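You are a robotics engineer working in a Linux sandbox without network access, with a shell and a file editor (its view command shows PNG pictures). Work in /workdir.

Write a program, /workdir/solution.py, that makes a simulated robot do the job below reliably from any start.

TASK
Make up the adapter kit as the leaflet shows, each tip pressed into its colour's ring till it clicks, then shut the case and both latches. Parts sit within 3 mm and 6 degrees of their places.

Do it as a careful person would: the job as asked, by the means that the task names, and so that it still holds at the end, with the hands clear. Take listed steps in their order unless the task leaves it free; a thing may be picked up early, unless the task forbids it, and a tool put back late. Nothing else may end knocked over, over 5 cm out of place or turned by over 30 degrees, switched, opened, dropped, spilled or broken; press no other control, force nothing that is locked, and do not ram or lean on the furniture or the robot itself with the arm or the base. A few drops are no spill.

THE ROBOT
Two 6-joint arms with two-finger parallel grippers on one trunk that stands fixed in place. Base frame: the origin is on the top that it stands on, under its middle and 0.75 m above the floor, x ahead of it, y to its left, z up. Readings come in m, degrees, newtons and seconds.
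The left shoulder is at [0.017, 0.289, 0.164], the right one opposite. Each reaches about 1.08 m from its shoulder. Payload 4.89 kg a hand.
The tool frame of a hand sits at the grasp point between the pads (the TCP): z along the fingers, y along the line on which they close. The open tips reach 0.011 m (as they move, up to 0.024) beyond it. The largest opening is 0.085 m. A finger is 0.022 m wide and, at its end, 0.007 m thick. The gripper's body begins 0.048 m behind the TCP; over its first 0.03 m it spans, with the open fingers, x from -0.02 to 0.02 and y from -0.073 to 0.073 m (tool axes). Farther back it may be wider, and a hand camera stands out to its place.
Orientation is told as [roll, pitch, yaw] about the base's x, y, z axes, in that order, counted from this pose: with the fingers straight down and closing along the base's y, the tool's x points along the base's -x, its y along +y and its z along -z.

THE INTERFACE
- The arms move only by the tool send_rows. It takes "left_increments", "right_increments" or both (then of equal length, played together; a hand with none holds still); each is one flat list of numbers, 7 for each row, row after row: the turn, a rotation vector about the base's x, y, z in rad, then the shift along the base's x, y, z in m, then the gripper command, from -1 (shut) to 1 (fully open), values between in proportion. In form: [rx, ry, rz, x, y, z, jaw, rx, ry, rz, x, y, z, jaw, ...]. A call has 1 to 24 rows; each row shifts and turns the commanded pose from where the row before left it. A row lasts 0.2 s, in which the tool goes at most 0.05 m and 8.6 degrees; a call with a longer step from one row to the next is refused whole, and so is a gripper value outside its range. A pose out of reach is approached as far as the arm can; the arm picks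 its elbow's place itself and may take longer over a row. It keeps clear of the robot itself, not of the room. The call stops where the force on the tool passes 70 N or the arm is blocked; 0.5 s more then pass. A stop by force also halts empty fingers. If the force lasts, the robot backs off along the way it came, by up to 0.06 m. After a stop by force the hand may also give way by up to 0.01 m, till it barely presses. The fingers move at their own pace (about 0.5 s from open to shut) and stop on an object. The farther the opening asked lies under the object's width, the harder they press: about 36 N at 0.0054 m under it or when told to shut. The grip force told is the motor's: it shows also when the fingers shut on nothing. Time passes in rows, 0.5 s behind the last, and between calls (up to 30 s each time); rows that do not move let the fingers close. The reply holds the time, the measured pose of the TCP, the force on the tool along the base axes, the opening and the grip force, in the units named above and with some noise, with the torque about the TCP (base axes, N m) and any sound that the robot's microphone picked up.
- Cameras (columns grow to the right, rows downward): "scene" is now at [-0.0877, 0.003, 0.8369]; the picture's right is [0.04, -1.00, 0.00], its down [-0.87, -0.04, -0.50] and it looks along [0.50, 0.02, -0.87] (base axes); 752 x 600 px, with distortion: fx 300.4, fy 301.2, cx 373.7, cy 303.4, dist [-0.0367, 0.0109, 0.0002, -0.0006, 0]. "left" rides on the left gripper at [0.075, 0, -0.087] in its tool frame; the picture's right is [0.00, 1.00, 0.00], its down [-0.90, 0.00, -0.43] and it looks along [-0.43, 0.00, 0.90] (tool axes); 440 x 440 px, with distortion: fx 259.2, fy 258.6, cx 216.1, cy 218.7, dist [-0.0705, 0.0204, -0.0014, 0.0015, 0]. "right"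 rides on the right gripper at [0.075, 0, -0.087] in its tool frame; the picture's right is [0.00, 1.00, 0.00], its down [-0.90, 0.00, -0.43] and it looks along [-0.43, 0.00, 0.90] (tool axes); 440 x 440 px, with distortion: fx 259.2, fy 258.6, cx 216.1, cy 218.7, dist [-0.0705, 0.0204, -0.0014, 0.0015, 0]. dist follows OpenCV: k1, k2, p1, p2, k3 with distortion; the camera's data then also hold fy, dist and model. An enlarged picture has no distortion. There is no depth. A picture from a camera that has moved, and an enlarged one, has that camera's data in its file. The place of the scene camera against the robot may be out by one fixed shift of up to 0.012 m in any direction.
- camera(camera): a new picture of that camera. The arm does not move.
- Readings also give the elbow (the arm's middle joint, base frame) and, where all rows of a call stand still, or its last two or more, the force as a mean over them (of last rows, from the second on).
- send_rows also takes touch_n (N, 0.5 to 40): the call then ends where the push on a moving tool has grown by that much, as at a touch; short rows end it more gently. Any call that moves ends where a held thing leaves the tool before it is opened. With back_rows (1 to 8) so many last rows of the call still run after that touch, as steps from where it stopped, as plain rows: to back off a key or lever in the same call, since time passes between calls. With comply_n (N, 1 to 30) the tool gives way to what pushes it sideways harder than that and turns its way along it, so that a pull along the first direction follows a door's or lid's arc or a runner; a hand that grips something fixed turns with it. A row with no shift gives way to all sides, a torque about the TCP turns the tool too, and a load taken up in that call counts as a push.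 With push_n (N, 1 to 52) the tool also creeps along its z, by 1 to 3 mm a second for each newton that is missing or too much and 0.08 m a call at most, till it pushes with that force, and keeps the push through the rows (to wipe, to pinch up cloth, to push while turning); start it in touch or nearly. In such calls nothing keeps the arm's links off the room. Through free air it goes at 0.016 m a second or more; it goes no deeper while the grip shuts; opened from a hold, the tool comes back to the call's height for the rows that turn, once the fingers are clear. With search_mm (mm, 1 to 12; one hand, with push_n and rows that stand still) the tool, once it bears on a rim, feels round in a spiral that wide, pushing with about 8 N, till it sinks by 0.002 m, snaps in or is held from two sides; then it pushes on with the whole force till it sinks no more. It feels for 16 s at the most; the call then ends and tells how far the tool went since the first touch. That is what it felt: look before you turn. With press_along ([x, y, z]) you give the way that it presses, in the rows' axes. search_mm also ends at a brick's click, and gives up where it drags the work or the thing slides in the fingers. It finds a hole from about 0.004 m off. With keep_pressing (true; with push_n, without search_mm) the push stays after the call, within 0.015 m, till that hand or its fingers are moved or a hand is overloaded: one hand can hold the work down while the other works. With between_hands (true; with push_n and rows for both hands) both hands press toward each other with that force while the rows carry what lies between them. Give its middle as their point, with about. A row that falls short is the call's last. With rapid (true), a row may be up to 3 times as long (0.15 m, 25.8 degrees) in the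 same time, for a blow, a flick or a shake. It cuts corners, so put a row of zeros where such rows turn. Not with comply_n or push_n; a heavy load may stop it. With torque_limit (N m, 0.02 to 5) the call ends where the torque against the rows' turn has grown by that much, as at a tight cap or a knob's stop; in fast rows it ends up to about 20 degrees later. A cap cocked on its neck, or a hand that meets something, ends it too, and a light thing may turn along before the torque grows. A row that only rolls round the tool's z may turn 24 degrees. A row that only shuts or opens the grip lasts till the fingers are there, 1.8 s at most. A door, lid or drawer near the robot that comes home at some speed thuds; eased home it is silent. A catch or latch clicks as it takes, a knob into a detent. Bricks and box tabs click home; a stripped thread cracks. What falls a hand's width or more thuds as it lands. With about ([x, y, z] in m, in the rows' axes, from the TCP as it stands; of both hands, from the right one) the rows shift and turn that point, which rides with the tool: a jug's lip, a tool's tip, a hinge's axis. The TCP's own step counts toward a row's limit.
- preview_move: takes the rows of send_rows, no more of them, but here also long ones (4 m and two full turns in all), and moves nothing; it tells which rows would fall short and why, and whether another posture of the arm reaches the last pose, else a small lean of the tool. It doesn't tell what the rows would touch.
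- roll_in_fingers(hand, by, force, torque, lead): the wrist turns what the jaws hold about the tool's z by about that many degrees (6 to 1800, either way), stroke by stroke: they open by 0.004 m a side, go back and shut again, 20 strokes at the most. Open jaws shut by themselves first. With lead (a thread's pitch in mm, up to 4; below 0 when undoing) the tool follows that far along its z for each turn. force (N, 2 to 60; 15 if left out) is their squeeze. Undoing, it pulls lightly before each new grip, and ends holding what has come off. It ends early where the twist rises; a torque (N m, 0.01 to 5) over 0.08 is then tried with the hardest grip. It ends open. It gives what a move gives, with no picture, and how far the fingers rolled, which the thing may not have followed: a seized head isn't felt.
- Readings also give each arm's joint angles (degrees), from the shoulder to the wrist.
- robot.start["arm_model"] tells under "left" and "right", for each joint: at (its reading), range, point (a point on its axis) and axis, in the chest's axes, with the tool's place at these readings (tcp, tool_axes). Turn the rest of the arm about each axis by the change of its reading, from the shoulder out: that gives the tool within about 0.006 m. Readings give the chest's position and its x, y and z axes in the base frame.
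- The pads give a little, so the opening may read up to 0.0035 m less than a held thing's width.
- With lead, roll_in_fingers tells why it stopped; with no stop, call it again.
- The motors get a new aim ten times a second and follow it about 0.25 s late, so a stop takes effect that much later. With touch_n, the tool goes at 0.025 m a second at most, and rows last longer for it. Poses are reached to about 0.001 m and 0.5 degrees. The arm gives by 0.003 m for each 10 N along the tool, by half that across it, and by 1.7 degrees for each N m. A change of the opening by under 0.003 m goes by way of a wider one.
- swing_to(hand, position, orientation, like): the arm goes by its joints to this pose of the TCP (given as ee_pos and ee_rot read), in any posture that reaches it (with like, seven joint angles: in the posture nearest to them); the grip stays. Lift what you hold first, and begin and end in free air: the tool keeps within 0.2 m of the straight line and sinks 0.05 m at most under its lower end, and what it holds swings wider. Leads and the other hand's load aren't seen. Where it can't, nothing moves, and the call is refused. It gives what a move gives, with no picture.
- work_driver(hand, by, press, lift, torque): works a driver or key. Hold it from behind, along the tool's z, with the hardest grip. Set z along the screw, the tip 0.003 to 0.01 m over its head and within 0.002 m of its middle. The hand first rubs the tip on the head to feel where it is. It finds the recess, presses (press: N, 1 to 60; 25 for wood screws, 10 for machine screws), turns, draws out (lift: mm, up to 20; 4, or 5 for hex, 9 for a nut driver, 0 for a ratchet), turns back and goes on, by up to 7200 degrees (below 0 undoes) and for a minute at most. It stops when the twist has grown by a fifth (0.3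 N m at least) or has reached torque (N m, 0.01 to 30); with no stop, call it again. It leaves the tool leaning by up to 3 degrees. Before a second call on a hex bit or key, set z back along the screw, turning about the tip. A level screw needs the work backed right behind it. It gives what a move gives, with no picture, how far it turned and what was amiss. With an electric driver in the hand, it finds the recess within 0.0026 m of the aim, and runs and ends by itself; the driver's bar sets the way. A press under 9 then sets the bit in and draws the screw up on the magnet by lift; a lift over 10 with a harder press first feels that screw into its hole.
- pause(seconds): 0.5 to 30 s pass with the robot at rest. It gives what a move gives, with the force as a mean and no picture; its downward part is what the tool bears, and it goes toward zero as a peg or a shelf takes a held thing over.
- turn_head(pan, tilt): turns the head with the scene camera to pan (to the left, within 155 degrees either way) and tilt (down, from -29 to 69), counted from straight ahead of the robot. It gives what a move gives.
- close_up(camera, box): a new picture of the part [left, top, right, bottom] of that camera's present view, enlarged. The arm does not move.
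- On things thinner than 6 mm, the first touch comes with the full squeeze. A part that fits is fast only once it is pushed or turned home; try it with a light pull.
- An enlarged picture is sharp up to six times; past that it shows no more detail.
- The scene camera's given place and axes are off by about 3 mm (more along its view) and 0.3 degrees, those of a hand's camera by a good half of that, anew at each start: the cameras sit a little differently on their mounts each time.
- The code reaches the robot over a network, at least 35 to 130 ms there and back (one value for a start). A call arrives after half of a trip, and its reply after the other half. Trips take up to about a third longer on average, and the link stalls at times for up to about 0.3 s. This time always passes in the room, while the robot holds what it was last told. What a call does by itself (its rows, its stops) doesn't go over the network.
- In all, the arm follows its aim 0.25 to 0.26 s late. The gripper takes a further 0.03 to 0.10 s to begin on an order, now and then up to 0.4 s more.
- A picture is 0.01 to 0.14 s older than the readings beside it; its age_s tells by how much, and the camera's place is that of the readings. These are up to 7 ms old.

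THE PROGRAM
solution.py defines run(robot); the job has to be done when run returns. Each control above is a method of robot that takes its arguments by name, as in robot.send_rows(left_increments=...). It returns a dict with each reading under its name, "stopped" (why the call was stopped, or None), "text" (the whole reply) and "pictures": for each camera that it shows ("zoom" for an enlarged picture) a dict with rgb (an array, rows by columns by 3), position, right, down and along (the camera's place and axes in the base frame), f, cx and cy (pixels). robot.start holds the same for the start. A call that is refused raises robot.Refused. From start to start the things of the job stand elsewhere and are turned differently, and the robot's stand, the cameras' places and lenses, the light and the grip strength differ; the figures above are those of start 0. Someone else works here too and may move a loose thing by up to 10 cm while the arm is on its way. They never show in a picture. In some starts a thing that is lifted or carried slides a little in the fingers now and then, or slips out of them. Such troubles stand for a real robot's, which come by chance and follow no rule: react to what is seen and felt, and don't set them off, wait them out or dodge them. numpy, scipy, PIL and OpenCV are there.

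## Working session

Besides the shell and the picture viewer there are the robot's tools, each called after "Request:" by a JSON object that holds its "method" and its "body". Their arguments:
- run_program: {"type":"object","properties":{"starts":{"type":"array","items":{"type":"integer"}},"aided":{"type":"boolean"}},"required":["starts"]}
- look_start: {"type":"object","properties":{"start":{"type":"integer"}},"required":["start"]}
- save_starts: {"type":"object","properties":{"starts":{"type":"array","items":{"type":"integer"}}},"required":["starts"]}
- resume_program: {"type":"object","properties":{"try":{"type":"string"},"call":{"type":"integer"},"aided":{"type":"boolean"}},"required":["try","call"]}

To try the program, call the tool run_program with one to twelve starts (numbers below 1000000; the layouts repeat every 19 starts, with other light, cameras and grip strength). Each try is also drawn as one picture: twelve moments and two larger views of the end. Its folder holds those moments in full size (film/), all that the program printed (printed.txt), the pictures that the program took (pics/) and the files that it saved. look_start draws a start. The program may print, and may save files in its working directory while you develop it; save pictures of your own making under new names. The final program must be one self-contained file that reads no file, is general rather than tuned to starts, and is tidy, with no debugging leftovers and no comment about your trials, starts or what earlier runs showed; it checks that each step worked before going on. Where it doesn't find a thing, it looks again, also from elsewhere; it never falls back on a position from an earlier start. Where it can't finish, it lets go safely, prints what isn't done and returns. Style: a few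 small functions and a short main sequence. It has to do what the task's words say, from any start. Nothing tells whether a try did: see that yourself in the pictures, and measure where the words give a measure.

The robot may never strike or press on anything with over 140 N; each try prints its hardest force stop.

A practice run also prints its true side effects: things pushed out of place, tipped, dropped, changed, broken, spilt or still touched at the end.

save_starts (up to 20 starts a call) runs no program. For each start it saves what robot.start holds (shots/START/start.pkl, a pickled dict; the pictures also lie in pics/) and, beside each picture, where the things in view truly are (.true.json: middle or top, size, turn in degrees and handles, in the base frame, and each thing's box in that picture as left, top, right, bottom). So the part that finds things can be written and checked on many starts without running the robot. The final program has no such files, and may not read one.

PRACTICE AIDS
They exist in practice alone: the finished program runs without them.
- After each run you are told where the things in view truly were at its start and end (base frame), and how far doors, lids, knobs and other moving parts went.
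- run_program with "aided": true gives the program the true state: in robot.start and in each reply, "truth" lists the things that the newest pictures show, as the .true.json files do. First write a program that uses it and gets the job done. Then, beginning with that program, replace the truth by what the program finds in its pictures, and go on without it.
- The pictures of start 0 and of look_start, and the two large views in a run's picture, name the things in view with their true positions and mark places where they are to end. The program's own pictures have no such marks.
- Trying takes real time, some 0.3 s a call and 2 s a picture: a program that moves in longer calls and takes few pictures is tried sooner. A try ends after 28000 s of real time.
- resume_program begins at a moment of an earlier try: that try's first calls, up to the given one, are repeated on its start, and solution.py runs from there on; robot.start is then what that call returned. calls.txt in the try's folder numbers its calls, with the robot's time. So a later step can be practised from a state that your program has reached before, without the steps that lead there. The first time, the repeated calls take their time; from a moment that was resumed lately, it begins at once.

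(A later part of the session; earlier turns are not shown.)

```bash
cd /workdir/dev; cat src/10_geometry.py src/20_kit.py
```

```text
"""Pack the universal adapter kit in the leaflet's order, shut the case and latch it.

Lengths are in metres, angles in degrees, poses are 4 x 4 matrices in the base frame.
"""
import collections
import functools
import itertools

import cv2
import numpy as np
from scipy import ndimage
from scipy.optimize import least_squares
from scipy.spatial import ConvexHull
from scipy.spatial.transform import Rotation

MM = 0.001
DOWN = np.diag([-1.0, 1.0, -1.0, 1.0])  # the tool with its fingers straight down


class Trouble(Exception):
    """A step did not work out."""


# ---------------------------------------------------------------- geometry

def shift(x=0.0, y=0.0, z=0.0):
    T = np.eye(4)
    T[:3, 3] = x, y, z
    return T


def turn(axis, angle):
    i, j = {"x": (1, 2), "y": (2, 0), "z": (0, 1)}[axis]
    c, s = np.cos(np.radians(angle)), np.sin(np.radians(angle))
    T = np.eye(4)
    T[i, i], T[i, j], T[j, i], T[j, j] = c, -s, s, c
    return T


def twist(v):
    """The pose given by a shift and a rotation vector."""
    T = shift(*v[:3])
    T[:3, :3] = Rotation.from_rotvec(v[3:]).as_matrix()
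    return T


def inverse(T):
    return np.linalg.inv(T)


def apply(T, points):
    return np.asarray(points) @ T[:3, :3].T + T[:3, 3]


def change(A, B):
    """Shift and rotation vector, in base axes, that lead from pose A to pose B."""
    return np.r_[B[:3, 3] - A[:3, 3], Rotation.from_matrix(B[:3, :3] @ A[:3, :3].T).as_rotvec()]


def changed(T, v):
    out = twist(v)
    out[:3, :3] = out[:3, :3] @ T[:3, :3]
    out[:3, 3] += T[:3, 3]
    return out


def gap(A, B):
    """Distance and angle between two poses."""
    v = change(A, B)
    return np.linalg.norm(v[:3]), np.degrees(np.linalg.norm(v[3:]))


def angle_between(a, b):
    return np.degrees(np.arctan2(np.linalg.norm(np.cross(a, b)), np.dot(a, b)))


def heading(T):
    return np.degrees(np.arctan2(T[1, 0], T[0, 0]))


def box(x, y, z, frame=np.eye(4)):
    """A box, as (pose, half sizes), from its ranges in mm along the axes of a frame."""
    ranges = np.array([x, y, z]) * MM
    return frame @ shift(*ranges.mean(1)), np.abs(ranges[:, 1] - ranges[:, 0]) / 2


def corners(boxes):
    return [apply(frame, half * list(itertools.product((-1, 1), repeat=3))) for frame, half in boxes]


def ball(centre, radius):
    ways = np.array([way for way in itertools.product((-1, 0, 1), repeat=3) if any(way)])
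    return centre + radius * ways / np.linalg.norm(ways, axis=1, keepdims=True)


def local(points, boxes):
    """The points in the frame of each box, and the boxes' half sizes."""
    frames = np.array([b[0] for b in boxes])
    return (points[None] - frames[:, None, :3, 3]) @ frames[:, :3, :3], np.array([b[1] for b in boxes])[:, None]


def separations(points, boxes):
    """Distance of each point from each box; below zero inside it."""
    inside, half = local(points, boxes)
    x, y, z = np.moveaxis(np.abs(inside) - half, 2, 0)
    outside = np.sqrt(np.maximum(x, 0) ** 2 + np.maximum(y, 0) ** 2 + np.maximum(z, 0) ** 2)
    return outside + np.minimum(np.maximum(np.maximum(x, y), z), 0)


def distances(points, boxes):
    return separations(points, boxes).min(0)


def hidden(eye, points, boxes):
    """Which points have a box between them and the eye."""
    if not boxes:
        return np.zeros(len(points), bool)
    ends, half = local(points, boxes)
    start, _ = local(eye[None], boxes)
    way = ends - start + 1e-12
    a, b = (-half - start) / way, (half - start) / way
    enter, leave = np.minimum(a, b).max(2), np.maximum(a, b).min(2)
    return ((enter < leave) & (enter < 0.997) & (leave > 0)).any(0)


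def skin(boxes, pitch):
    """Points all over the faces of the boxes."""
    out = []
    for frame, half in boxes:
        axes = [np.linspace(-h, h, int(np.ceil(2 * h / pitch)) + 1) for h in half]
        grid = np.stack(np.meshgrid(*axes), -1).reshape(-1, 3)
        out.append(apply(frame, grid[(np.abs(grid) > half - 1e-9).any(1)]))
    return np.vstack(out)


# ---------------------------------------------------------------- the robot's shape

SIDES = ("left", "right")
MIRROR = np.diag([1.0, -1.0, 1.0, 1.0])  # the left arm is the mirror image of the right one
BASE = np.array([0.06, -0.42, 0.164])
UPPER, FORE, OFFSET, WRIST, TOOL = 0.425, 0.392, 0.134, 0.1, 0.242
LENS = np.array([0.075, 0.0, -0.087])  # the hand camera's place in the tool frame
JOINT_RANGE = np.array([[-168, 168], [-93, 110], [8, 157], [-64, 271], [15, 165], [-172, 172]])
PARKED = np.array([20.0, -25.0, 65.0, 40.0, 90.0, 0.0])  # clear of the other arm and of the scene camera's view


def arm_frames(side, joints):
    """The tool's pose and the corners of the arm, from the shoulder outward."""
    pan, lift, bend, pitch, yaw, roll = joints
    T = shift(*BASE) @ turn("z", pan) @ turn("y", lift)
    corners = [BASE, apply(T, [0, 0.138, 0]), apply(T, [0, 0.138, UPPER])]
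    for step in (shift(z=UPPER) @ turn("y", bend), shift(z=FORE), turn("y", -pitch) @ shift(y=OFFSET),
                 shift(x=WRIST) @ turn("x", 90 - yaw)):
        T = T @ step
        corners.append(T[:3, 3])
    T = T @ shift(z=-TOOL) @ DOWN @ turn("z", roll)
    return (T, np.array(corners)) if side == "right" else (MIRROR @ T @ MIRROR, apply(MIRROR, corners))


def arm_joints(side, T, slack=0):
    """The joint angles, elbow up, that put the tool at T; None if there are none."""
    T = T if side == "right" else MIRROR @ T @ MIRROR
    x, z = T[:3, 0], T[:3, 2]
    wrist = T[:3, 3] - TOOL * z - BASE
    if np.hypot(*wrist[:2]) < OFFSET * 1.05:
        return None
    pan = np.arctan2(wrist[1], wrist[0]) - np.arcsin(OFFSET / np.hypot(*wrist[:2]))
    ahead, left = np.array([np.cos(pan), np.sin(pan), 0]), np.array([-np.sin(pan), np.cos(pan), 0])
    slope = np.arctan2(-z @ ahead, -z[2])
    link = np.cos(slope) * ahead - [0, 0, np.sin(slope)]
    out, up = (wrist - WRIST * link) @ ahead, (wrist - WRIST * link)[2]
    cosine = (out ** 2 + up ** 2 - UPPER ** 2 - FORE ** 2) / (2 * UPPER * FORE)
    if abs(cosine) > 1:
        return None
    bend = np.arccos(cosine)
    lift = np.arctan2(out, up) - np.arctan2(FORE * np.sin(bend), UPPER + FORE * cosine)
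    roll = np.arctan2(x @ np.cross(link, z), -x @ link)
    joints = np.degrees([pan, lift, bend, lift + bend - slope, np.arccos(z @ left), roll])
    return joints if ((joints > JOINT_RANGE[:, 0] - slack) & (joints < JOINT_RANGE[:, 1] + slack)).all() else None


def fingertip(opening):
    """How far the fingertips reach beyond the TCP."""
    return np.sqrt(0.0575 ** 2 - (opening / 2 - 0.0057) ** 2) - 0.033


def finger_boxes(opening):
    h, end = opening / 2 / MM, fingertip(opening) / MM
    return [box((-wide, wide), (s * h, s * (h + thick)), (end - top, end - foot))
            for s in (-1, 1) for wide, thick, foot, top in ((11, 7.5, 0, 38), (7.5, 13.5, 6, 42), (14, 33, 41, 60))]


def palm_boxes(opening):
    h = opening / 2 / MM
    return [box((-19.5, 19.5), (-64 - h / 4, 64 + h / 4), (-95, -53)),
            box((-18, 18), (-min(h + 44, 75), min(h + 44, 75)), (-53, fingertip(opening) / MM - 60)),
            box((-36, 36), (-36, 36), (-150, -93)),
            box((64, 98), (-19, 19), (-117, -78)), box((36, 70), (-8, 8), (-127, -100))]


def beads(a, b, radius):
    """Spheres (x, y, z, radius) that fill the link from a to b."""
    centres = np.linspace(a, b, int(np.linalg.norm(np.subtract(b, a)) / 0.04) + 2)
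    return np.c_[centres, np.full(len(centres), radius)]


def arm_spheres(side, joints):
    """The tool's pose, and spheres for the upper arm, the forearm, the wrist and the gripper."""
    T, (base, shoulder, elbow, knee, wrist1, wrist2, wrist3) = arm_frames(side, joints)
    upper = [beads(base * [1, 1, 0], base * [1, 1, 0.2], 0.078), beads(base * [1, 1, 0.4], base, 0.062),
             beads(base, base + 1.08 * (shoulder - base), 0.062),
             beads(shoulder, elbow, 0.055), beads(elbow, knee, 0.06)]
    wrist = [beads(wrist1, wrist2 + 0.1 * (wrist2 - wrist1), 0.043), beads(wrist2, wrist3, 0.043),
             beads(apply(T, [0, 0, -0.255]), apply(T, [0, 0, -0.135]), 0.041)]
    return T, np.vstack(upper), beads(knee, wrist1, 0.043), np.vstack(wrist), carried(T, GRIPPER)


def carried(T, spheres):
    return np.c_[apply(T, spheres[:, :3]), spheres[:, 3]]


def spacing(a, b):
    """The narrowest gap between two sets of spheres."""
    return (np.linalg.norm(a[:, None, :3] - b[None, :, :3], axis=2) - a[:, None, 3] - b[None, :, 3]).min()


GRIPPER = np.vstack([[0, 0, -0.11, 0.041], beads([0, -0.055, -0.07], [0, 0.055, -0.07], 0.022),
                     beads([0, -0.05, -0.025], [0, 0.05, -0.025], 0.022),
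                     beads([0.04, 0, -0.115], [0.08, 0, -0.097], 0.025)])
TRUNK = np.vstack([beads([-0.05, 0, 0.04], [0.05, 0, 0.04], 0.05), beads([0, 0, 0.07], [-0.15, 0, 0.75], 0.028)])


# ---------------------------------------------------------------- the kit's shapes, in mm

def prism(corners, bottom, top):
    return np.array([[x, y, z] for x, y in corners for z in (bottom, top)], float)


def circle(radius, x=0.0, y=0.0, count=24):
    angles = np.linspace(0, 2 * np.pi, count, endpoint=False)
    return np.c_[x + radius * np.cos(angles), y + radius * np.sin(angles)]


def rectangle(length, width, x=0.0, y=0.0, angle=0.0, corner=0.0):
    centres = np.array([[1, 1], [-1, 1], [-1, -1], [1, -1]]) * (np.array([length, width]) / 2 - corner)
    rim = np.vstack([circle(corner, *centre)[6 * k:6 * k + 7] for k, centre in enumerate(centres)]) if corner else centres
    return rim @ turn("z", angle)[:2, :2].T + [x, y]


def rounded(length, width, height, corner):
    layers = [(corner * (1 - np.cos(a)), height / 2 - corner * (1 - np.sin(a))) for a in np.radians([0, 30, 60, 89])]
    return np.vstack([prism(rectangle(length - 2 * inset, width - 2 * inset, corner=corner - inset), -z, z)
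                      for inset, z in layers])


class Shape:
    """A thing made of convex pieces, whose outlines show in a picture. The first piece is its body."""

    def __init__(self, *pieces):
        self.pieces = [np.float64(piece) * MM for piece in pieces]
        self.points = np.vstack(self.pieces)
        self.solids = [ConvexHull(piece).equations for piece in self.pieces if np.ptp(piece, axis=0).min() > 0]
        self.bounds = [box(*zip(piece.min(0), piece.max(0))) for piece in pieces]

    def boxes(self, pose):
        return [(pose @ frame, half) for frame, half in self.bounds]

    def hides(self, eye, points):
        """Which of these points on it are behind one of its own pieces."""
        out = np.zeros(len(points), bool)
        for faces in self.solids:
            start = faces[:, :3] @ eye + faces[:, 3] + 0.25 * MM
            way = (points - eye) @ faces[:, :3].T + 1e-12
            cut = -start / way
            enter, leave = np.where(way < 0, cut, 0).max(1), np.where(way > 0, cut, 1).min(1)
            out |= enter < np.minimum(leave, 1)
        return out


def mains_head(*pins):
    return Shape(rounded(38, 34, 20.4, 2.8), *pins)


def barrel_tip(pin):
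    body = np.vstack([prism(circle(5.95), -11.5, 10.6), prism(circle(5.3), 11.5, 11.5)])
    shape = Shape(body, prism(circle(pin / 2), -21.5, -11.5), prism(circle(5.9), -4.3, -4.3))
    shape.bounds[::2] = [box((-5.7, 5.7), (-2.7, 2.7), (-11.5, 11.5), turn("z", angle)) for angle in (0, 60)]
    shape.bounds.append(box((-5.7, 5.7), (-2.7, 2.7), (-11.5, 11.5), turn("z", 120)))
    return shape


FOAM, LID_TOP = 19.3, 63.5
LATCHES = {"first latch": -80, "second latch": 80}
TIPS = dict(white=3.0, yellow=3.5, orange=4.0, red=4.5, pink=4.8, purple=5.0, blue=5.5, teal=6.0, green=6.3, black=6.5)
RINGS = {colour: 26 * k - 117.0 for k, colour in enumerate(TIPS)}
POCKETS = {"brick": (-68, 116.5), "lead": (69.3, 116.5), "car plug": (99.2, 51.7),
           "EU": (-110.6, 51.8), "UK": (-60.8, 51.8), "US": (-11.1, 51.8), "AU": (38.3, 51.8)}
SHAPES = {
    "brick": Shape(rounded(110, 46, 30.3, 4), prism(rectangle(107.6, 43.6, corner=2.8), 14.1, 14.1)),
    "lead": Shape(np.vstack([prism(rectangle(99.5 - 2 * inset, 33.3 - 2 * inset, corner=16.6 - inset), -z, z)
                             for inset, z in ((0, 9), (0.9, 11.1), (3, 12))]), prism(rectangle(9.5, 32.6), -10.8, 11.8)),
    "car plug": Shape(rounded(38.4, 22.7, 23, 2.3) - [14.9, 0, 0],
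                      np.vstack([prism(circle(10), 4, 23.5), prism(circle(6), 29, 29)])[:, ::-1],
                      prism(circle(2.3), 29, 33.7)[:, ::-1]),
    "EU": mains_head(prism([(17.1, 0), (12.2, 6.7), (-12.2, 6.7), (-17.1, 0), (-12.2, -6.7), (12.2, -6.7)], 10, 20),
                     *[prism(circle(2, x, 0, 8), 20, 38.2) for x in (-9.5, 9.5)]),
    "UK": mains_head(prism(rectangle(3.8, 7.8, 0, 10.6), 10, 31.8),
                     *[prism(rectangle(6.2, 3.8, x, -11.5), 10, 27.7) for x in (-11, 11)]),
    "US": mains_head(*[prism(rectangle(1.3, 6.2, x, 0), 10, 25.9) for x in (-6.4, 6.4)]),
    "AU": mains_head(*[prism(rectangle(1.4, 6.2, 6.9 * s, 0, 30 * s), 10, 26.7) for s in (-1, 1)]),
    **{colour: barrel_tip(pin) for colour, pin in TIPS.items()}}
HEADS = ("EU", "UK", "US", "AU")
HEAD_BODY = mains_head()
RING_ROW = Shape(*[prism(circle(10.25, x, count=48), FOAM, FOAM) for x in RINGS.values()])
SHUT_CASE = Shape(prism(rectangle(286, 194.5, 0, 65.7), 0, LID_TOP))
HOLES = list(itertools.product((-80, -40, 0, 40, 80), (-77.5, -22.5)))
BOARD = Shape(prism(rectangle(230, 205), 0, 16), *[prism(circle(4, x, y), 16, 16) for x, y in HOLES])
TRAY = Shape(prism(rectangle(220, 170, corner=12), 12, 12))
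PAINT = {"white": (1.53, 1.5, 1.5), "yellow": (1.6, 1.32, 0.29), "orange": (1.67, 0.77, 0.26),  # the foam is 1
         "red": (1.42, 0.28, 0.29), "pink": (1.73, 1.03, 1.32), "purple": (0.83, 0.4, 1.2), "blue": (0.1, 0.53, 1.42),
         "teal": (0.03, 1.35, 1.45), "green": (0.03, 1.0, 0.42), "black": (0.27, 0.27, 0.28),
         "wood": (1.26, 0.8, 0.24), "shade": (0.95, 0.52, 0.14), "board": (1.07, 0.84, 0.6), "case": (0.25, 0.42, 0.6)}


LEAFLET = (("lead", "brick"), ("UK", "EU"), ("US", "AU"), ("car plug",),
           ("pink", "red", "orange", "yellow", "white"), ("black", "green", "teal", "blue", "purple"))
ORDER = sum(LEAFLET, ())
TYPICAL = {"brick": 0.7, "lead": 0.52, "car plug": 0.62, "head": 0.77, "tip": 0.6}  # the score of a true fit


def kind(name):
    return "tip" if name in TIPS else "head" if name in HEADS else name


def seat(name):
    """Where a part belongs, in the frame of the case."""
    if name in TIPS:
        return shift(RINGS[name] * MM, 0, 30.3 * MM)
    return shift(*np.array(POCKETS[name]) * MM, 8.2 * MM - SHAPES[name].points[:, 2].min())


def around(name, pose):
    """Points that frame a part in a picture."""
    return ball(pose[:3, 3], np.linalg.norm(SHAPES[name].points, axis=1).max() + 0.013)


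def spins(name):
    """The turns that leave a part as it was."""
    if name == "car plug":
        return [turn("x", angle) for angle in range(0, 360, 90)]
    return [turn("z", angle) for angle in range(0, 360, 15 if name in TIPS else 360 if name in ("UK", "AU") else 180)]


def misfit(name, A, B):
    """Distance and angle between two poses of a part, as far as they can be told apart."""
    if name in TIPS:
        return gap(A, B)[0], angle_between(A[:3, 2], B[:3, 2])
    return min((gap(A @ T, B) for T in spins(name)), key=lambda g: g[1])


def alike(name, A, B, distance, angle):
    return np.less(misfit(name, A, B), (distance * MM, angle)).all()
```

```bash
cd /workdir/dev; cat src/30_vision.py src/32_fit.py src/34_find.py
```

```text
# ---------------------------------------------------------------- pictures

def camera_pose(picture):
    T = shift(*picture["position"])
    T[:3, :3] = np.transpose([picture["right"], picture["down"], picture["along"]])
    return T


class View:
    """A picture without distortion, and the camera that took it."""

    def __init__(self, rgb, pose, f, centre, covers=(), white=None):
        self.rgb, self.pose, self.f, self.centre = np.float32(rgb), pose, f, np.array(centre)
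        self.covers = list(covers)  # boxes that were in the way then
        self.white = white  # the foam's colour in this camera
        self.apart, self.bright, self.blurred, self.likes = None, None, {}, {}

    @property
    def eye(self):
        return self.pose[:3, 3]

    @property
    def middle(self):
        return np.array(self.rgb.shape[1::-1]) / 2

    def project(self, points):
        seen = (np.asarray(points) - self.eye) @ self.pose[:3, :3]
        return self.f * seen[..., :2] / np.maximum(seen[..., 2:], 0.01) + self.centre

    def ray(self, pixels):
        way = (pixels - self.centre) / self.f @ self.pose[:3, :2].T + self.pose[:3, 2]
        return way / np.linalg.norm(way, axis=-1, keepdims=True)

    def at_height(self, pixels, z):
        way = self.ray(pixels)
        return self.eye + way * (z - self.eye[2]) / np.minimum(way[..., 2:], -0.05)

    def inside(self, pixels, border=2):
        return ((pixels > border) & (pixels < np.array(self.rgb.shape[1::-1]) - 1 - border)).all(-1)

    def pixel_size(self, point):
        return (point - self.eye) @ self.pose[:3, 2] / self.f

    def smoothed(self, step):
        """The picture in a logarithmic scale, smooth enough to be sampled every so many pixels."""
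        level = int(round(2 * np.log2(step)))
        if level not in self.blurred:
            self.blurred[level] = cv2.GaussianBlur(np.log(self.rgb + 25), (0, 0), 0.3 + 0.5 * 2 ** (level / 2))
        return self.blurred[level]

    def sample(self, pixels, image=None):
        image = self.rgb if image is None else image
        return cv2.remap(image, np.float32(pixels), None, cv2.INTER_LINEAR, borderMode=cv2.BORDER_REPLICATE)

    def at(self, points):
        return self.sample(self.project(points)[None])[0]


class Camera:
    """Takes enlarged pictures, and knows how it truly sits on its mount."""

    def __init__(self, robot, name):
        self.robot, self.name, self.offset, self.error, self.white = robot, name, np.zeros(3), np.eye(4), None
        picture = robot.camera(camera=name)["pictures"][name]
        self.whole = View(picture["rgb"], camera_pose(picture), picture["f"], (picture["cx"], picture["cy"]))

    def shoot(self, pose, points, covers=()):
        """A picture that holds these points, with the camera at this pose."""
        self.whole.pose = pose
        pixels, size = self.whole.project(points), np.array(self.whole.rgb.shape[1::-1])
        span = size * np.clip((np.ptp(pixels, axis=0) / size).max(), 1 / 6, 1)
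        corner = np.clip((pixels.min(0) + pixels.max(0) - span) / 2, 0, size - span)
        part = [int(v) for v in np.r_[corner, corner + span].round()]
        picture = self.robot.close_up(camera=self.name, box=part)["pictures"]["zoom"]
        return View(picture["rgb"], shift(*-self.offset) @ camera_pose(picture) @ self.error, picture["f"],
                    (picture["cx"] - 0.5, picture["cy"] - 0.5), covers, self.white)


# ---------------------------------------------------------------- fitting shapes to pictures

def outline(shape, pose, view, pitch, covers=()):
    """Points on the visible outlines of a shape, their normals in the picture, and their pieces' numbers."""
    points, normals, owners = [], [], []
    for number, piece in enumerate(shape.pieces):
        pixels = view.project(apply(pose, piece))
        order = cv2.convexHull(np.float32(pixels), returnPoints=False)[:, 0]
        order = np.r_[order, order[0]]
        sides = np.diff(pixels[order], axis=0)
        lengths = np.linalg.norm(sides, axis=1) + 1e-9
        ends = np.cumsum(lengths)
        along = np.arange(0.5, ends[-1] * view.pixel_size(pose[:3, 3]) / pitch) * pitch / view.pixel_size(pose[:3, 3])
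        side = np.minimum(np.searchsorted(ends, along), len(ends) - 1)
        back = ((ends[side] - along) / lengths[side])[:, None]
        points.append(piece[order[side]] * back + piece[order[side + 1]] * (1 - back))
        normals.append((sides / lengths[:, None])[side, ::-1] * [1, -1])
        owners.append(np.full(len(side), number))
    points, normals, owners = np.vstack(points), np.vstack(normals), np.concatenate(owners)
    placed = apply(pose, points)
    seen = view.inside(view.project(placed)) & ~hidden(view.eye, placed, view.covers + list(covers))
    seen &= ~shape.hides(apply(inverse(pose), view.eye), points)
    return points[seen], normals[seen], owners[seen]


def nearest_edges(view, pixels, normals, reach):
    """For each pixel, how far along its normal the likeliest edge lies, and how clear that edge is."""
    step = max(reach / 10, 0.7)
    offsets = np.arange(-13, 14) * step
    image = view.smoothed(step)
    colours = view.sample(pixels[:, None] + normals[:, None] * offsets[:, None], image)
    across = view.sample(pixels[:, None] + normals[:, None] * offsets[:, None]
                         + (normals[:, ::-1] * [1, -1] * 2 * step)[:, None], image) - colours
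    slope = np.linalg.norm(colours[:, 2:] - colours[:, :-2], axis=2)
    slope = np.maximum(slope - 0.7 * np.linalg.norm(across, axis=2)[:, 1:-1], 0)
    before, here, after = slope[:, :-2], slope[:, 1:-1], slope[:, 2:]
    liking = np.sqrt(here) * (here >= before) * (here > after) * np.exp(-(offsets[2:-2] / reach) ** 2)
    rows, best = np.arange(len(pixels)), liking.argmax(1)
    before, here, after = before[rows, best], here[rows, best], after[rows, best]
    finer = np.clip((after - before) / (2 * (2 * here - before - after) + 1e-9), -0.5, 0.5)
    return offsets[2:-2][best] + finer * step, here ** 2 / (here ** 2 + 0.06 ** 2) * (liking[rows, best] > 0)


def fit(shape, views, poses, spread, reaches, covers=()):
    """Bring the shape's outlines onto the edges in the views.

    poses(v) gives its pose in each view for the unknowns v, which are expected within their spread.
    Returns v, and for each view the share of the outline that lies on an edge.
    """
    v, spread = np.zeros(len(spread)), np.array(spread)
    pitch = max(np.linalg.norm(np.ptp(shape.points, axis=0)) / 70, 0.8 * MM)
    for reach in reaches:
        marks = []
        for view, pose in zip(views, poses(v)):
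            points, normals, _ = outline(shape, pose, view, pitch, covers)
            size = view.pixel_size(pose[:3, 3])
            pixels, span = view.project(apply(pose, points)), max(reach * MM / size, 2.0)
            offsets, clear = nearest_edges(view, pixels, normals, span) if len(points) else (np.zeros(0),) * 2
            marks.append((points, normals, pixels + normals * offsets[:, None], clear, span / 3))

        def misses(u):
            return [((view.project(apply(pose, points)) - edges) * normals).sum(1) / tolerance
                    for view, pose, (points, normals, edges, _, tolerance) in zip(views, poses(u), marks)]

        start = np.concatenate(misses(v))
        slopes = np.transpose([(np.concatenate(misses(v + 0.01 * d)) - start) * 100 for d in np.diag(spread)])
        clear, move = np.concatenate([mark[3] for mark in marks]), np.zeros(len(v))
        for width in (9, 3, 1, 1):
            weights = 0.1 * clear / (1 + (start + slopes @ move) ** 2 / width) ** 2
            move = -np.linalg.solve((slopes.T * weights) @ slopes + np.eye(len(v)),
                                    (slopes.T * weights) @ start + v / spread)
        v = v + move * spread
    return v, [(mark[3] * np.exp(-miss ** 2 / 2)).sum() / (len(miss) + 5) for mark, miss in zip(marks, misses(v))]


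FLAT = (0.02, 0.02, 1e-6, 1e-6, 1e-6, 0.2)  # it lies flat at a known height
FREE = (0.02, 0.02, 0.02, 0.4, 0.4, 0.4)


def refine(shape, pose, views, spread=FREE, reaches=(3, 2, 1.3, 0.8, 0.6), covers=()):
    """The pose near the given one that suits the views best, and how well it suits each."""
    v, shares = fit(shape, views, lambda u: [changed(pose, u)] * len(views), spread, reaches, covers)
    return changed(pose, v), shares


# ---------------------------------------------------------------- recognising things

def likeness(view, paint):
    """How much each pixel looks like this paint, from 0 to 1. "grey" is any grey, "white" is more so if bright."""
    if paint not in view.likes:
        view.likes[paint] = compare(view, paint)
    return view.likes[paint]


def compare(view, paint):
    if view.apart is None:
        blur = max(0.4 * MM / view.pixel_size(view.at_height(view.middle, 0)), 0.8)
        rgb = cv2.GaussianBlur(view.rgb, (0, 0), blur) / np.float32(view.white) + 0.01
        hue, view.bright = rgb / rgb.sum(2, keepdims=True), rgb.max(2)
        view.apart = {name: np.linalg.norm(hue - np.float32(colour) / sum(colour), axis=2)
                      for name, colour in PAINT.items() if name != "black"}
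    own = {"black": ["white"], "grey": ["white"], "wood": ["wood", "shade"]}.get(paint, [paint])
    near = np.min([view.apart[name] for name in own], axis=0)
    other = np.min([image for name, image in view.apart.items() if name not in own], axis=0)
    like = ramp(other / (near + other + 1e-6), 0.35, 0.7)
    if paint == "black":
        return ramp(near, 0.2, 0.1) * ramp(view.bright, 0.7, 0.45)
    if paint == "white":
        return like * (0.55 * ramp(view.bright, 0.3, 0.6) + 0.45 * ramp(view.bright, 1.0, 1.5))
    return like


def ramp(values, zero, one):
    return np.clip((values - zero) / (one - zero), 0, 1)


def silhouette(view, solids, grow=0.0):
    """Where these convex point sets show in the view."""
    mask = np.zeros(view.rgb.shape[:2], np.uint8)
    for points in solids:
        if view.pixel_size(points).min() * view.f < 0.01:  # it reaches behind the camera
            continue
        hull = cv2.convexHull(np.int32(view.project(points).clip(-9999, 9999).round()))
        cv2.fillConvexPoly(mask, hull, 1)
        if grow:
            cv2.polylines(mask, [hull], True, 1, int(2 * grow / view.pixel_size(points[0])) + 1)
    return mask > 0


def match(view, image, drawing, z, pitch, yaws, border=0):
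    """The score and pose of the best place in the image for a drawing of something flat at height z."""
    corners = np.array([view.at_height(2 * view.middle * c, z) for c in ((0, 0), (1, 0), (1, 1), (0, 1))])
    centre = view.at_height(view.middle, z)
    corners = centre + (corners - centre).clip(-0.6, 0.6)
    image = cv2.GaussianBlur(np.float32(image), (0, 0), pitch / view.pixel_size(centre) / 2)
    square, found = np.float32([[0, 0], [20, 0], [20, 20], [0, 20]]), []
    for yaw in yaws:
        turned, half = apply(turn("z", -yaw), corners), (np.array(drawing.shape[1::-1]) - 1) / 2
        frame = turn("z", yaw) @ shift(*turned.min(0) - np.r_[half * pitch / 2, 0])
        size = np.maximum(np.ptp(turned, axis=0)[:2] / pitch + half, 2 * half + 1).astype(int)
        near = apply(inverse(frame), centre)[:2] / pitch + square
        warp = cv2.getPerspectiveTransform(np.float32(view.project(apply(frame, np.c_[near * pitch, [0] * 4]))), np.float32(near))
        top = cv2.warpPerspective(image, warp, tuple(size), borderValue=border)
        _, score, _, at = cv2.minMaxLoc(cv2.matchTemplate(top, drawing, cv2.TM_CCORR))
        found.append((score, frame @ shift(*(at + half) * pitch)))
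    return max(found, key=lambda f: f[0])


def patch(length, width, pitch, moat=3, band=6):
    """A drawing that scores 1 on a rectangle of this size (mm) with nothing like it around."""
    reach = [int((side / 2 + moat + band) * MM / pitch) for side in (width, length)]
    y, x = np.mgrid[-reach[0]:reach[0] + 1, -reach[1]:reach[1] + 1] * pitch / MM
    out = np.maximum(abs(x) - length / 2, abs(y) - width / 2)
    return np.float32((out <= 0) / (out <= 0).sum() - 2 * (out > moat) / (out > moat).sum())


def find_case(view, yaws=range(0, 360, 4)):
    """The case's pose, with its origin on the table under the middle of the rings, and how well it fits."""
    y, x = np.mgrid[-5:6, -45:46] * 3.0
    drawing = np.zeros((11, 91, 3), np.float32)
    for colour, middle in RINGS.items():
        disc, rim = np.hypot(x - middle, y) < 9.5, abs(np.hypot(x - middle, y) - 13) < 2
        drawing += (disc / disc.sum() - rim / rim.sum())[..., None] * np.log(np.add(PAINT[colour], 0.3) / 1.3)
    _, pose = match(view, np.log(view.rgb + 25), drawing, FOAM * MM, 3 * MM, yaws, (4.5,) * 3)
    pose, (share,) = refine(RING_ROW, shift(z=-FOAM * MM) @ pose, [view], FLAT, (6, 4, 2.5, 1.5, 1))
    return pose, share


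def find_shut_case(view, near):
    """The same for the case with its lid down."""
    starts = [shift(x, y) @ near for x, y in itertools.product((-0.012, 0, 0.012), repeat=2)]
    fits = [refine(SHUT_CASE, start, [view], FLAT, (8, 5, 3, 2, 1.3)) for start in starts]
    pose, (share,) = max(fits, key=lambda f: f[1])
    return pose, share


def find_mounting(views, near):
    """The case's pose, the error in a hand camera's mounting, and the views that agree with the case's pose in each."""
    finds = [(view, *find_case(view, heading(near) + np.arange(-4, 5, 2))) for view in views]
    views, cases, _ = zip(*[find for find in finds if find[2] > 0.2] or finds)
    spread, marks = np.array(FLAT + (0.003,) * 6), RING_ROW.points[::48]

    def poses(v):
        return [view.pose @ inverse(view.pose @ twist(v[6:])) @ changed(cases[0], v[:6]) for view in views]

    def misses(u):
        return np.r_[u, np.ravel([view.project(apply(pose, marks)) - view.project(apply(case, marks))
                                  for view, pose, case in zip(views, poses(u * spread), cases)])]

    start = least_squares(misses, np.zeros(12), loss="soft_l1").x * spread
    v, shares = fit(RING_ROW, views, lambda u: poses(start + u), spread, (3, 2, 1.3, 1, 0.8))
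    good = [(view, pose) for view, pose, share in zip(views, poses(start + v), shares) if share > 0.45]
    return changed(cases[0], (start + v)[:6]), twist((start + v)[6:]), good


def foam_colour(view, case):
    between = [[x + 13, y, FOAM] for x in list(RINGS.values())[:-1] for y in (-8, 8)]
    return np.median(view.at(apply(case, np.array(between) * MM)), axis=0)


def crossing(views, pixels):
    """The point nearest to the rays through these pixels, and how far it is from them."""
    across = [np.eye(3) - np.outer(way, way) for way in (v.ray(p) for v, p in zip(views, pixels))]
    point = np.linalg.solve(sum(across), sum(a @ v.eye for a, v in zip(across, views)))
    return point, max(np.linalg.norm(a @ (point - v.eye)) for a, v in zip(across, views))


def guesses(shape, views, masks, near, turns):
    """For each turn, the pose at which the shape covers the masks best; the best ones first."""
    pitch = np.linalg.norm(np.ptp(shape.points, axis=0)) / 36
    small = []
    for view, mask in zip(views, masks):
        scale = view.pixel_size(near) / pitch
        image = cv2.resize(np.float32(mask), None, fx=scale, fy=scale, interpolation=cv2.INTER_AREA)
        small.append(View(np.pad(image, 20), view.pose, view.f * scale, (view.centre + 0.5) * scale + 19.5))
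    found = []
    for rotation in turns:
        pose, pixels, scores = shift(*near) @ rotation, [], []
        for view in small:
            origin = view.project(near)
            stencil = View(np.zeros((51, 51)), view.pose, view.f, view.centre - origin + 25)
            inner = silhouette(stencil, [apply(pose, piece) for piece in shape.pieces if np.ptp(piece, axis=0).min() > 7 * MM])
            outer = ndimage.binary_dilation(inner, iterations=3) & ~inner
            response = cv2.filter2D(view.rgb, -1, inner / inner.sum() - 0.7 * outer / outer.sum())
            y, x = np.indices(response.shape)
            _, score, _, at = cv2.minMaxLoc(response - (np.hypot(x - origin[0], y - origin[1]) * pitch / 0.05) ** 4)
            pixels.append(np.array(at))
            scores.append(score)
        point, miss = crossing(small, pixels)
        found.append((np.mean(scores) - 10 * miss, shift(*point) @ rotation))
    return sorted(found, key=lambda f: -f[0])


def rests(name):
    """The turns in which a part may be met, as far as its outline tells them apart."""
    if name in TIPS:
        return [np.eye(4)] + [turn("z", yaw) @ turn("y", tilt) for tilt in (50, 90) for yaw in range(0, 360, 24)]
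    if name in HEADS:
        leans = [(0, 0)] + [(way, tilt) for tilt, step in ((26, 45), (55, 30), (85, 30)) for way in range(0, 360, step)]
        return [turn("z", way) @ turn("y", tilt) @ turn("z", spin) for way, tilt in leans for spin in range(0, 90, 22)]
    return [turn("z", yaw) for yaw in range(0, 360 if name == "car plug" else 180, 10)]


def paint_of(name):
    return name if name in TIPS else "black" if name == "car plug" else "white"


def filled(shape, pose, view, image):
    """The mean of the image over the shape's body."""
    inside = silhouette(view, [apply(pose, shape.pieces[0])])
    return image[inside].sum() / (inside.sum() + 1)


def rate(name, pose, views, covers):
    """How well the views bear out that this part is at this pose, from 0 to 1."""
    shape, hits = SHAPES[name], np.zeros((2, 2))
    for view in views:
        points, normals, owners = outline(shape, pose, view, 0.5 * MM, covers)
        if len(points):
            size = view.pixel_size(pose[:3, 3])
            offsets, clear = nearest_edges(view, view.project(apply(pose, points)), normals, max(0.7 * MM / size, 2))
            found = clear * np.exp(-(offsets * size / (0.45 * MM)) ** 2)
            hits += [[found[part].sum(), part.sum()] for part in (owners == 0, owners > 0)]
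    edges = hits[:, 0] / (hits[:, 1] + 30)
    colour = np.mean([filled(shape, pose, view, likeness(view, paint_of(name))) for view in views])
    sunk = ramp(apply(pose, shape.points)[:, 2].min(), -4 * MM, -1.5 * MM)
    sunk *= ramp(distances(pose[None, :3, 3], covers)[0], -2 * MM, MM) if covers and name in TIPS else 1
    return edges[:len(shape.pieces)].mean() * min(colour / 0.35, 1) * sunk


def flats(shape, pose, within, boxes):
    """Poses near the given one in which the shape lies flat on the table, or on or in one of the boxes."""
    floors = [(frame[2, 3] + half[2], (abs(apply(inverse(frame), pose[:3, 3])) - half)[:2].max())
              for frame, half in boxes if half[:2].min() > 0.05 and frame[2, 2] > 0.99]
    tops = [top for top, outside in floors if outside < 0.008] + [0] * all(outside > -0.008 for _, outside in floors)
    levels = np.array(tops + [top - 11 * MM for top in tops if top > 0.017])
    axis = np.abs(pose[2, :3]).argmax()
    up = np.sign(pose[2, axis]) * pose[:3, axis]
    if np.ptp(shape.points[:, 0]) < 15 * MM and axis != 2:  # a tip lies on any side
        up = np.array([0, 0, 1]) - pose[2, 2] * pose[:3, 2]
    axle, angle = np.cross(up, [0, 0, 1]) + 1e-12, angle_between(up, [0, 0, 1])
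    pose = changed(pose, np.r_[0, 0, 0, axle / np.linalg.norm(axle) * np.radians(angle)])
    rises = levels - apply(pose, shape.points)[:, 2].min()
    return [shift(z=rise) @ pose for rise in rises if abs(rise) < within * MM and angle < 3 * within]


Fit = collections.namedtuple("Fit", "score name pose spread")


def best(fits, count):
    return sorted(fits, key=lambda f: -f.score)[:count]


def recognise(names, views, near, covers=()):
    """The best fit to two or more views of one of these like parts near this pose, and its lead over other readings."""
    name = names[0]
    shape, masks = HEAD_BODY if name in HEADS else SHAPES[name], [likeness(view, paint_of(name)) for view in views]

    def attempt(name, start, spread, reaches=(3, 2, 1.3, 0.8)):
        pose, shares = refine(SHAPES.get(name, shape), start, views, spread, reaches, covers)
        score = rate(name, pose, views, covers) if name else np.mean(shares)
        return Fit(score * (1.1 if spread is FLAT else 1), name, pose, spread)

    def variants(starts):
        if name not in HEADS:
            ends = [np.eye(4)] + [turn("y", 180)] * (name in TIPS)
            return [attempt(name, pose @ T, spread, (4, 3, 2, 1.3, 0.8)) for pose, spread in starts for T in ends]
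        bodies = best([attempt(None, *start, (4, 3, 2, 1.3, 0.8)) for start in starts], 3)
        turns = [turn("x", flip) @ turn("z", spin) for flip in (0, 180) for spin in (0, 90, 180, 270)]
        return [attempt(head, body.pose @ T, body.spread) for body in bodies for T in turns for head in names
                if (head in ("UK", "AU") or T[:2, 0].sum() > 0)
                and apply(body.pose @ T, SHAPES[head].points)[:, 2].min() > -6 * MM]

    guessed = [near] + [pose for _, pose in guesses(shape, views, masks, near[:3, 3], rests(name))]
    level = [near] + [pose for pose in guessed[1:] if abs(pose[2, :3]).max() > 0.99]
    fits, chance = [], np.random.default_rng(len(views))
    jolts = np.repeat([np.ptp(shape.points, axis=0).max() / 30, 0.07], 3)
    for k in range(3):
        fits += variants([(pose, FREE) for pose in guessed[7 * k:7 * k + 7]]
                         + [(flat, FLAT) for pose in level[3 * k:3 * k + 3] for flat in flats(shape, pose, 7, covers)])
        for _ in range(3):
            fits += [attempt(f.name, changed(f.pose, chance.normal(size=6) * np.minimum(f.spread, jolts)), f.spread)
                     for f in best(fits, 3)]
        if not 0.2 < best(fits + [Fit(0, name, near, FREE)], 1)[0].score / TYPICAL[kind(name)] < 0.88:
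            break
    for f in best(fits, 1):
        lying = [attempt(f.name, flat, FLAT, (2, 1.3, 0.8, 0.6)) for flat in flats(SHAPES[f.name], f.pose, 2.5, covers)]
        fits += [g._replace(score=max(g.score, f.score + 0.001)) for g in best(lying, 1) if g.score > 0.75 * f.score]
    top, *others = best(fits + [Fit(0, name, near, FREE)] * 2, len(fits) + 2)
    rivals = [f.score for f in others if f.name != top.name or misfit(top.name, f.pose, top.pose)[1] > 45]
    return top, top.score - max(rivals, default=0)
```

```bash
cd /workdir/dev; cat src/36_survey.py src/40_motion.py
```

```text
# ---------------------------------------------------------------- surveying the table

def overview(camera):
    """The table as the scene camera sees it, laid together from enlarged pictures and seen from above."""
    eye, pitch = camera.whole.eye, 0.7 * MM
    rows, columns = np.mgrid[:int(0.58 / pitch), :int(1.16 / pitch)]
    ground = np.stack([0.66 - rows * pitch, 0.58 - columns * pitch, 0 * rows], -1)
    view = View(0 * ground, shift(*eye) @ turn("z", 90) @ DOWN, eye[2] / pitch, np.array([0.58 - eye[1], 0.66 - eye[0]]) / pitch)
    tiles = [camera.shoot(camera.whole.pose, prism(rectangle(0.3, 0.39, x, y), 0, 0))
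             for x in (0.21, 0.5) for y in (-0.385, 0, 0.385)]
    for border, tile in itertools.product((-6, 0), tiles):
        pixels = tile.project(ground)
        inside = tile.inside(pixels, border)
        view.rgb[inside] = tile.sample(pixels)[inside]
    return view


def case_boxes(case, lid):
    """The case's lower half with its latches, and the five sides of its lid."""
    hinge = case @ shift(0, 0.1665, 0.022) @ turn("x", -lid)
    return ([box((-143, 143), (-31, 163), (0, FOAM), case), box((-145, 145), (159, 172), (0, 27), case),
             box((-145, 145), (-33, -28), (0, 22), case)]
            + [box((s * 140, s * 145), (-33, 163), (0, 22), case) for s in (-1, 1)]
            + [box((x - 17, x + 17), (-69, -31), (0, 20), case) for x in (-80, 80)],
            [box((-146, 146), (-199, 0), (38, 43), hinge)]
            + [box((-146, 146), y, (0, 43), hinge) for y in ((-8, 0), (-203, -194))]
            + [box((s * 140, s * 146), (-199, 0), (0, 43), hinge) for s in (-1, 1)])


def find_stands(view, case):
    """The poses of the board and of the tray."""
    lower, lid = case_boxes(case, 108)
    poses = []
    for shape, paint in ((BOARD, "board"), (TRAY, "grey")):
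        like = likeness(view, paint) * ramp(view.bright, 0.3, 0.5)
        like[silhouette(view, corners(lid))] = 0.3
        like[silhouette(view, corners(lower))] = 0
        length, width, _ = np.ptp(shape.points, axis=0) / MM
        top = shape.points[:, 2].max()
        _, pose = match(view, like, patch(length, width, 5 * MM, 5, 20), top, 5 * MM, range(0, 180, 4))
        starts = [shift(x, y, -top) @ pose @ turn("z", spin) for spin in range(0, 360, 90)
                  for x, y in itertools.product((-0.012, 0, 0.012), repeat=2)]
        fits = [refine(shape, start, [view], FLAT, (8, 5, 3, 2, 1.3, 1), lid) for start in starts]
        poses.append(max(fits, key=lambda f: f[1])[0])
    return poses


def stand_boxes(board, tray):
    rim = [((-111, 111), (s * 81, s * 86)) for s in (-1, 1)] + [((s * 106, s * 111), (-86, 86)) for s in (-1, 1)]
    return ([box((-115.5, 115.5), (-103, 103), (0, 16), board), box((-108, 108), (-83, 83), (0, 4), tray)]
            + [box(x, y, (0, 12.5), tray) for x, y in rim])


def blank(view):
    """Paint the parked arms, and the floor beyond the table's right end, as bare table. Returns that end's y."""
    spheres = np.vstack([TRUNK[:4]] + [arm_spheres(side, PARKED)[1] for side in SIDES])
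    arms = silhouette(view, [ball(s[:3], s[3] + 0.012) for s in spheres if s[2] < 0.6])
    arms[int(view.project([0.108, 0, 0])[1]):] = True
    floor = np.logical_and.accumulate((likeness(view, "wood") < 0.5).mean(0)[::-1] > 0.85)[::-1]
    view.rgb[arms | floor] = view.white * PAINT["wood"]
    view.apart, view.blurred, view.likes = None, {}, {}
    return view.at_height(np.array([np.sum(~floor), 0]), 0)[1]


def find_clutter(view, boxes):
    """A coarse view that holds the distances from any clutter, and from such as is big enough to be tall."""
    def patches(mask, radius):
        disc = np.hypot(*np.mgrid[-radius:radius + 1, -radius:radius + 1]) < radius + 0.5
        core = ndimage.binary_opening(np.pad(mask, 20, "edge"), disc)[20:-20, 20:-20]
        return ndimage.binary_dilation(core, iterations=radius // 2, mask=mask)

    strange = cv2.blur(np.minimum(view.apart["wood"], view.apart["shade"]).clip(0, 0.11), (9, 9)) > 0.062
    strange = (strange & ~silhouette(view, corners(boxes), 5 * MM))[::6, ::6]
    strange = patches(strange, 8) | patches(strange & (view.apart["white"][::6, ::6] > 0.15), 3)
    strange[0, 0], size = True, 6 * view.pixel_size(np.zeros(3))
    _, labels, stats, _ = cv2.connectedComponentsWithStats(np.uint8(strange))
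    big = strange & ((stats[:, 1] == 0) | (stats[:, 2:4].max(1) * size > 0.16))[labels]
    signed = [ndimage.distance_transform_edt(~mask) - ndimage.distance_transform_edt(mask) for mask in (strange, big)]
    return View(np.dstack(signed) * size, view.pose, view.f / 6, view.centre / 6)


def spot(view, name, free):
    """The score and rough pose of the likeliest place of a part, among the pixels that are free."""
    like = likeness(view, {"lead": "blue", "brick": "grey"}.get(name, paint_of(name))) * free
    if name in TIPS:
        return match(view, like, patch(18, 10, MM, 4, 6), 19 * MM, MM, range(0, 180, 30))
    if name in HEADS:
        return match(view, like, patch(38, 34, 2 * MM, 8, 6), 19 * MM, 2 * MM, range(0, 90, 30))
    if name == "car plug":
        return match(view, like, patch(60, 24, 2 * MM, 5, 6), 16 * MM, 2 * MM, range(0, 180, 10))
    if name == "lead":  # by its blue tie
        score, pose = match(view, like, patch(9, 32, MM, 2, 5), 23 * MM, MM, range(0, 180, 15))
        return score, shift(z=-8 * MM) @ pose
    size = view.pixel_size(view.at_height(view.middle, 0))  # the brick, by its plain top with edges all round
    edges = ramp(ndimage.gaussian_gradient_magnitude(np.log(view.bright + 0.1), MM / size) * MM / size, 0.008, 0.03)
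    top, rim = patch(98, 34, 2 * MM, 3, 4).clip(0), patch(98, 34, 2 * MM, 3, 4).clip(None, 0) / -2
    image = np.dstack([like * ramp(view.bright, 0.4, 0.8), edges * free])
    score, pose = match(view, image, np.dstack([top, rim - top]), 30 * MM, 2 * MM, range(0, 180, 5))
    return score - 0.9, shift(z=-13 * MM) @ pose


# ---------------------------------------------------------------- moving the arms

class Arm:
    def __init__(self, robot, side, world):
        self.robot, self.side, self.world = robot, side, world
        self.read(robot.start)
        self.aim, self.jaw, self.held, self.heard = self.pose, self.opening, None, ""
        self.camera = Camera(robot, side)
        self.camera.offset = self.camera.whole.eye - apply(self.pose, LENS)
        self.lens = inverse(self.pose) @ shift(*-self.camera.offset) @ self.camera.whole.pose

    def read(self, reply):
        self.pose = shift(*reply[self.side + "_ee_pos"])
        self.pose[:3, :3] = Rotation.from_euler("xyz", reply[self.side + "_ee_rot"], degrees=True).as_matrix()
        self.pose = self.pose @ DOWN
        self.opening, self.force = reply[self.side + "_opening"], np.array(reply[self.side + "_wrist_force"])
        joints = arm_joints(self.side, self.pose, slack=12)
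        self.joints = self.joints if joints is None else joints

    def play(self, poses, **options):
        """Go through the poses, one row each; False if the arm did not get to the last."""
        self.heard = ""
        for first in range(0, len(poses), 24):
            part = poses[first:first + 24]
            steps = [change(a, b) for a, b in zip([self.aim] + part, part)]
            rows = [float(x) for v in steps for x in (*v[3:], *v[:3], np.clip(self.jaw / 0.0425 - 1, -1, 1))]
            reply = self.robot.send_rows(**{self.side + "_increments": rows}, **options)
            self.read(reply)
            self.heard += "".join(line for line in reply["text"].splitlines() if "heard" in line)
            if reply["stopped"] or "out of reach" in reply["text"] or gap(self.pose, part[-1])[0] > 15 * MM:
                self.aim = self.pose
                if "left the tool" in str(reply["stopped"]) and not options:  # no reason to stay half way
                    return self.play(poses[np.argmin([np.dot(gap(self.pose, T), (160, 1)) for T in poses]):])
                return False
            self.aim = changed(part[-1], 0.3 * np.any(steps) * change(part[-1], self.pose))  # most of a miss is chance
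        return True

    def line(self, goal, step=0.04, **options):
        distance, angle = gap(self.aim, goal)
        count = int(max(distance / step, angle / 8)) + 1
        way = change(self.aim, goal)
        return self.play([changed(self.aim, way * (k + 1) / count) for k in range(count)], **options)

    def lower(self, goal, force, slow=8, beyond=0):
        """Come down on the goal, slowly for the last mm, till something is touched. Returns the height left."""
        self.line(above(goal, 0.035))
        heights = np.r_[np.arange(30, slow, -5), np.linspace(slow, -beyond, int((slow + beyond) / 1.5) + 1)]
        self.play([above(goal, height * MM) for height in heights], touch_n=force)
        return self.pose[2, 3] - goal[2, 3]

    def rise(self):
        self.line(above(self.aim), step=0.02)

    def grip(self, opening):
        self.jaw = opening
        self.play([self.aim])

    def holds(self):
        if self.held and self.opening < 2 * MM:
            self.held = None
        return bool(self.held)

    def load(self):
        """Spheres for the fingertips and for what they hold, in the tool's frame."""
        ends = beads([0, -self.jaw / 2, 0.01], [0, self.jaw / 2, 0.01], 0.018)
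        if not self.held:
            return ends
        points = apply(self.held.pose, skin(SHAPES[self.held.name].bounds, 0.03))
        return np.vstack([ends, np.c_[points, np.full(len(points), 0.004)]])

    def slack(self, joints, other, boxes, load=None):
        """How much more room than it needs the arm has in this posture; with a load, also its gripper."""
        T, upper, fore, wrist, gripper = arm_spheres(self.side, joints)
        hand = np.vstack([wrist, gripper])
        free = np.vstack([fore, wrist] if load is None else [fore, hand, carried(T, load)])
        every = np.vstack([upper, fore, hand])
        return min(min(spacing(hand, upper) - 0.036, spacing(every, other) - 0.038) + min(self.world.daring, 0.012),
                   spacing(every, TRUNK) - 0.012,
                   (self.world.room(free[:, :3], boxes) - free[:, 3]).min() - 0.015,
                   (distances(upper[-16:, :3], boxes) - upper[-16:, 3]).min() - 0.02)

    def other(self, parked=False):
        """Spheres for the other arm."""
        arm = next(a for a in self.world.arms if a is not self)
        return np.vstack(arm_spheres(arm.side, PARKED if parked else arm.joints)[1:])

    def between(self, a, b):
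        """Postures from a to b that are one row apart."""
        poses = [arm_frames(self.side, q)[0] for q in np.linspace(a, b, 9)]
        widest = max(max(d / 0.044, angle / 7.6) for d, angle in map(gap, poses, poses[1:]))
        return list(np.linspace(a, b, int(8 * widest) + 2)[1:])

    def route(self, goal):
        """The shortest clear way to the goal posture, by way of raised ones if need be."""
        around = self.other(), self.world.boxes(), self.load()
        raised = [arm_joints(self.side, shift(-near, 0, rise) @ arm_frames(self.side, q)[0] @ shift(z=-back))
                  for q in (self.joints, goal) for near, rise, back in DETOURS]
        stops = [self.joints, goal, PARKED, np.r_[PARKED[:5], goal[5]]] + [q for q in raised if q is not None]
        ends = [min(self.slack(q, *around) - 0.002, 0) for q in stops[:2]] + [0] * len(stops)

        @functools.lru_cache(None)
        def spare(i, j):
            return min(self.slack(q, *around) for q in self.between(stops[i], stops[j])) - min(ends[i], ends[j])

        ways = [(0, *middle, 1) for n in range(4) for middle in itertools.permutations(range(2, len(stops)), n)]
        ways.sort(key=lambda way: sum(effort(stops[i], stops[j]) for i, j in zip(way, way[1:])))
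        for least, way in itertools.product((0, -0.012), ways):
            if all(spare(i, j) >= least for i, j in zip(way, way[1:])):
                return [q for i, j in zip(way, way[1:]) for q in self.between(stops[i], stops[j])]
        raise Trouble("no clear way for the %s arm" % self.side)

    def travel(self, goal):
        """Go to a posture through free air, with the other arm out of the way."""
        for arm in self.world.arms:
            if arm is not self and goal is not PARKED:
                arm.park()
        care = {"touch_n": 8} if self.world.daring > 0.012 else {}
        if not self.play([arm_frames(self.side, q)[0] for q in self.route(goal)], **care):
            raise Trouble("the %s arm was stopped on its way" % self.side)

    def park(self):
        if effort(self.joints, PARKED) > 5:
            self.travel(PARKED)

    def shoot(self, points):
        covers = [(self.pose @ frame, half + MM) for frame, half in finger_boxes(self.opening)]
        return self.camera.shoot(self.pose @ self.lens, points, covers)

    def viewpoint(self, points, earlier=(), away=0.1):
        """The cost and posture of a good look at the points, from another side than the earlier views."""
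        middle, other, boxes, options = points.mean(0), self.other(parked=True), self.world.boxes(), []
        tall = [b for b in boxes if b[0][2, 3] > 0.06]
        around = [b for b in boxes if distances(middle[None], [b])[0] > 0.005]
        for yaw, (pitch, roll), more in itertools.product(range(0, 360, 30), LEANS, (0, 0.06, 0.14)):
            T = shift(*middle) @ turn("z", yaw) @ turn("y", pitch) @ turn("x", roll) @ DOWN @ shift(z=-away - more)
            joints, eye = arm_joints(self.side, T), (T @ self.lens)[:3, 3]
            if joints is not None:
                apart = min([angle_between(eye - middle, view.eye - middle) for view in earlier], default=90)
                steep = angle_between(eye - middle, [0, 0, 1])
                cost = effort(self.joints, joints) + 12 * max(38 - apart, 0) + 1500 * more + 4 * max(steep - 30, 0)
                options.append((cost, joints, eye))
        choice = np.inf, None
        for cost, joints, eye in sorted(options, key=lambda o: o[0]):
            if cost < choice[0] and hidden(eye, points, tall).mean() < 0.15:
                slack = self.slack(joints, other, boxes, self.load())
                cost += 6000 * max(0.015 - slack, 0) + 300 * hidden(eye, middle[None] + [0, 0, 0.005], around).mean()
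                if slack > 0 and cost < choice[0]:
                    choice = cost, joints
        return choice


HOVER = 0.06
DETOURS = [(0, 0.05, 0), (0, 0.12, 0), (0, 0.25, 0), (0.07, 0.08, 0), (0, 0.03, 0.1)]
LEANS = [(0, 0), (20, 0), (-15, 0), (0, 22), (0, -22), (42, 0), (20, 35), (20, -35)]


def above(tool, height=HOVER):
    """The pose from which the open fingers come down around a part."""
    up = np.array([0, 0, 1]) - tool[2, 1] * tool[:3, 1]
    return shift(*height * up / np.linalg.norm(up)) @ tool


def effort(a, b):
    return np.linalg.norm((a - b) * [1.5, 1.5, 1.2, 0.7, 0.7, 0.4])
```

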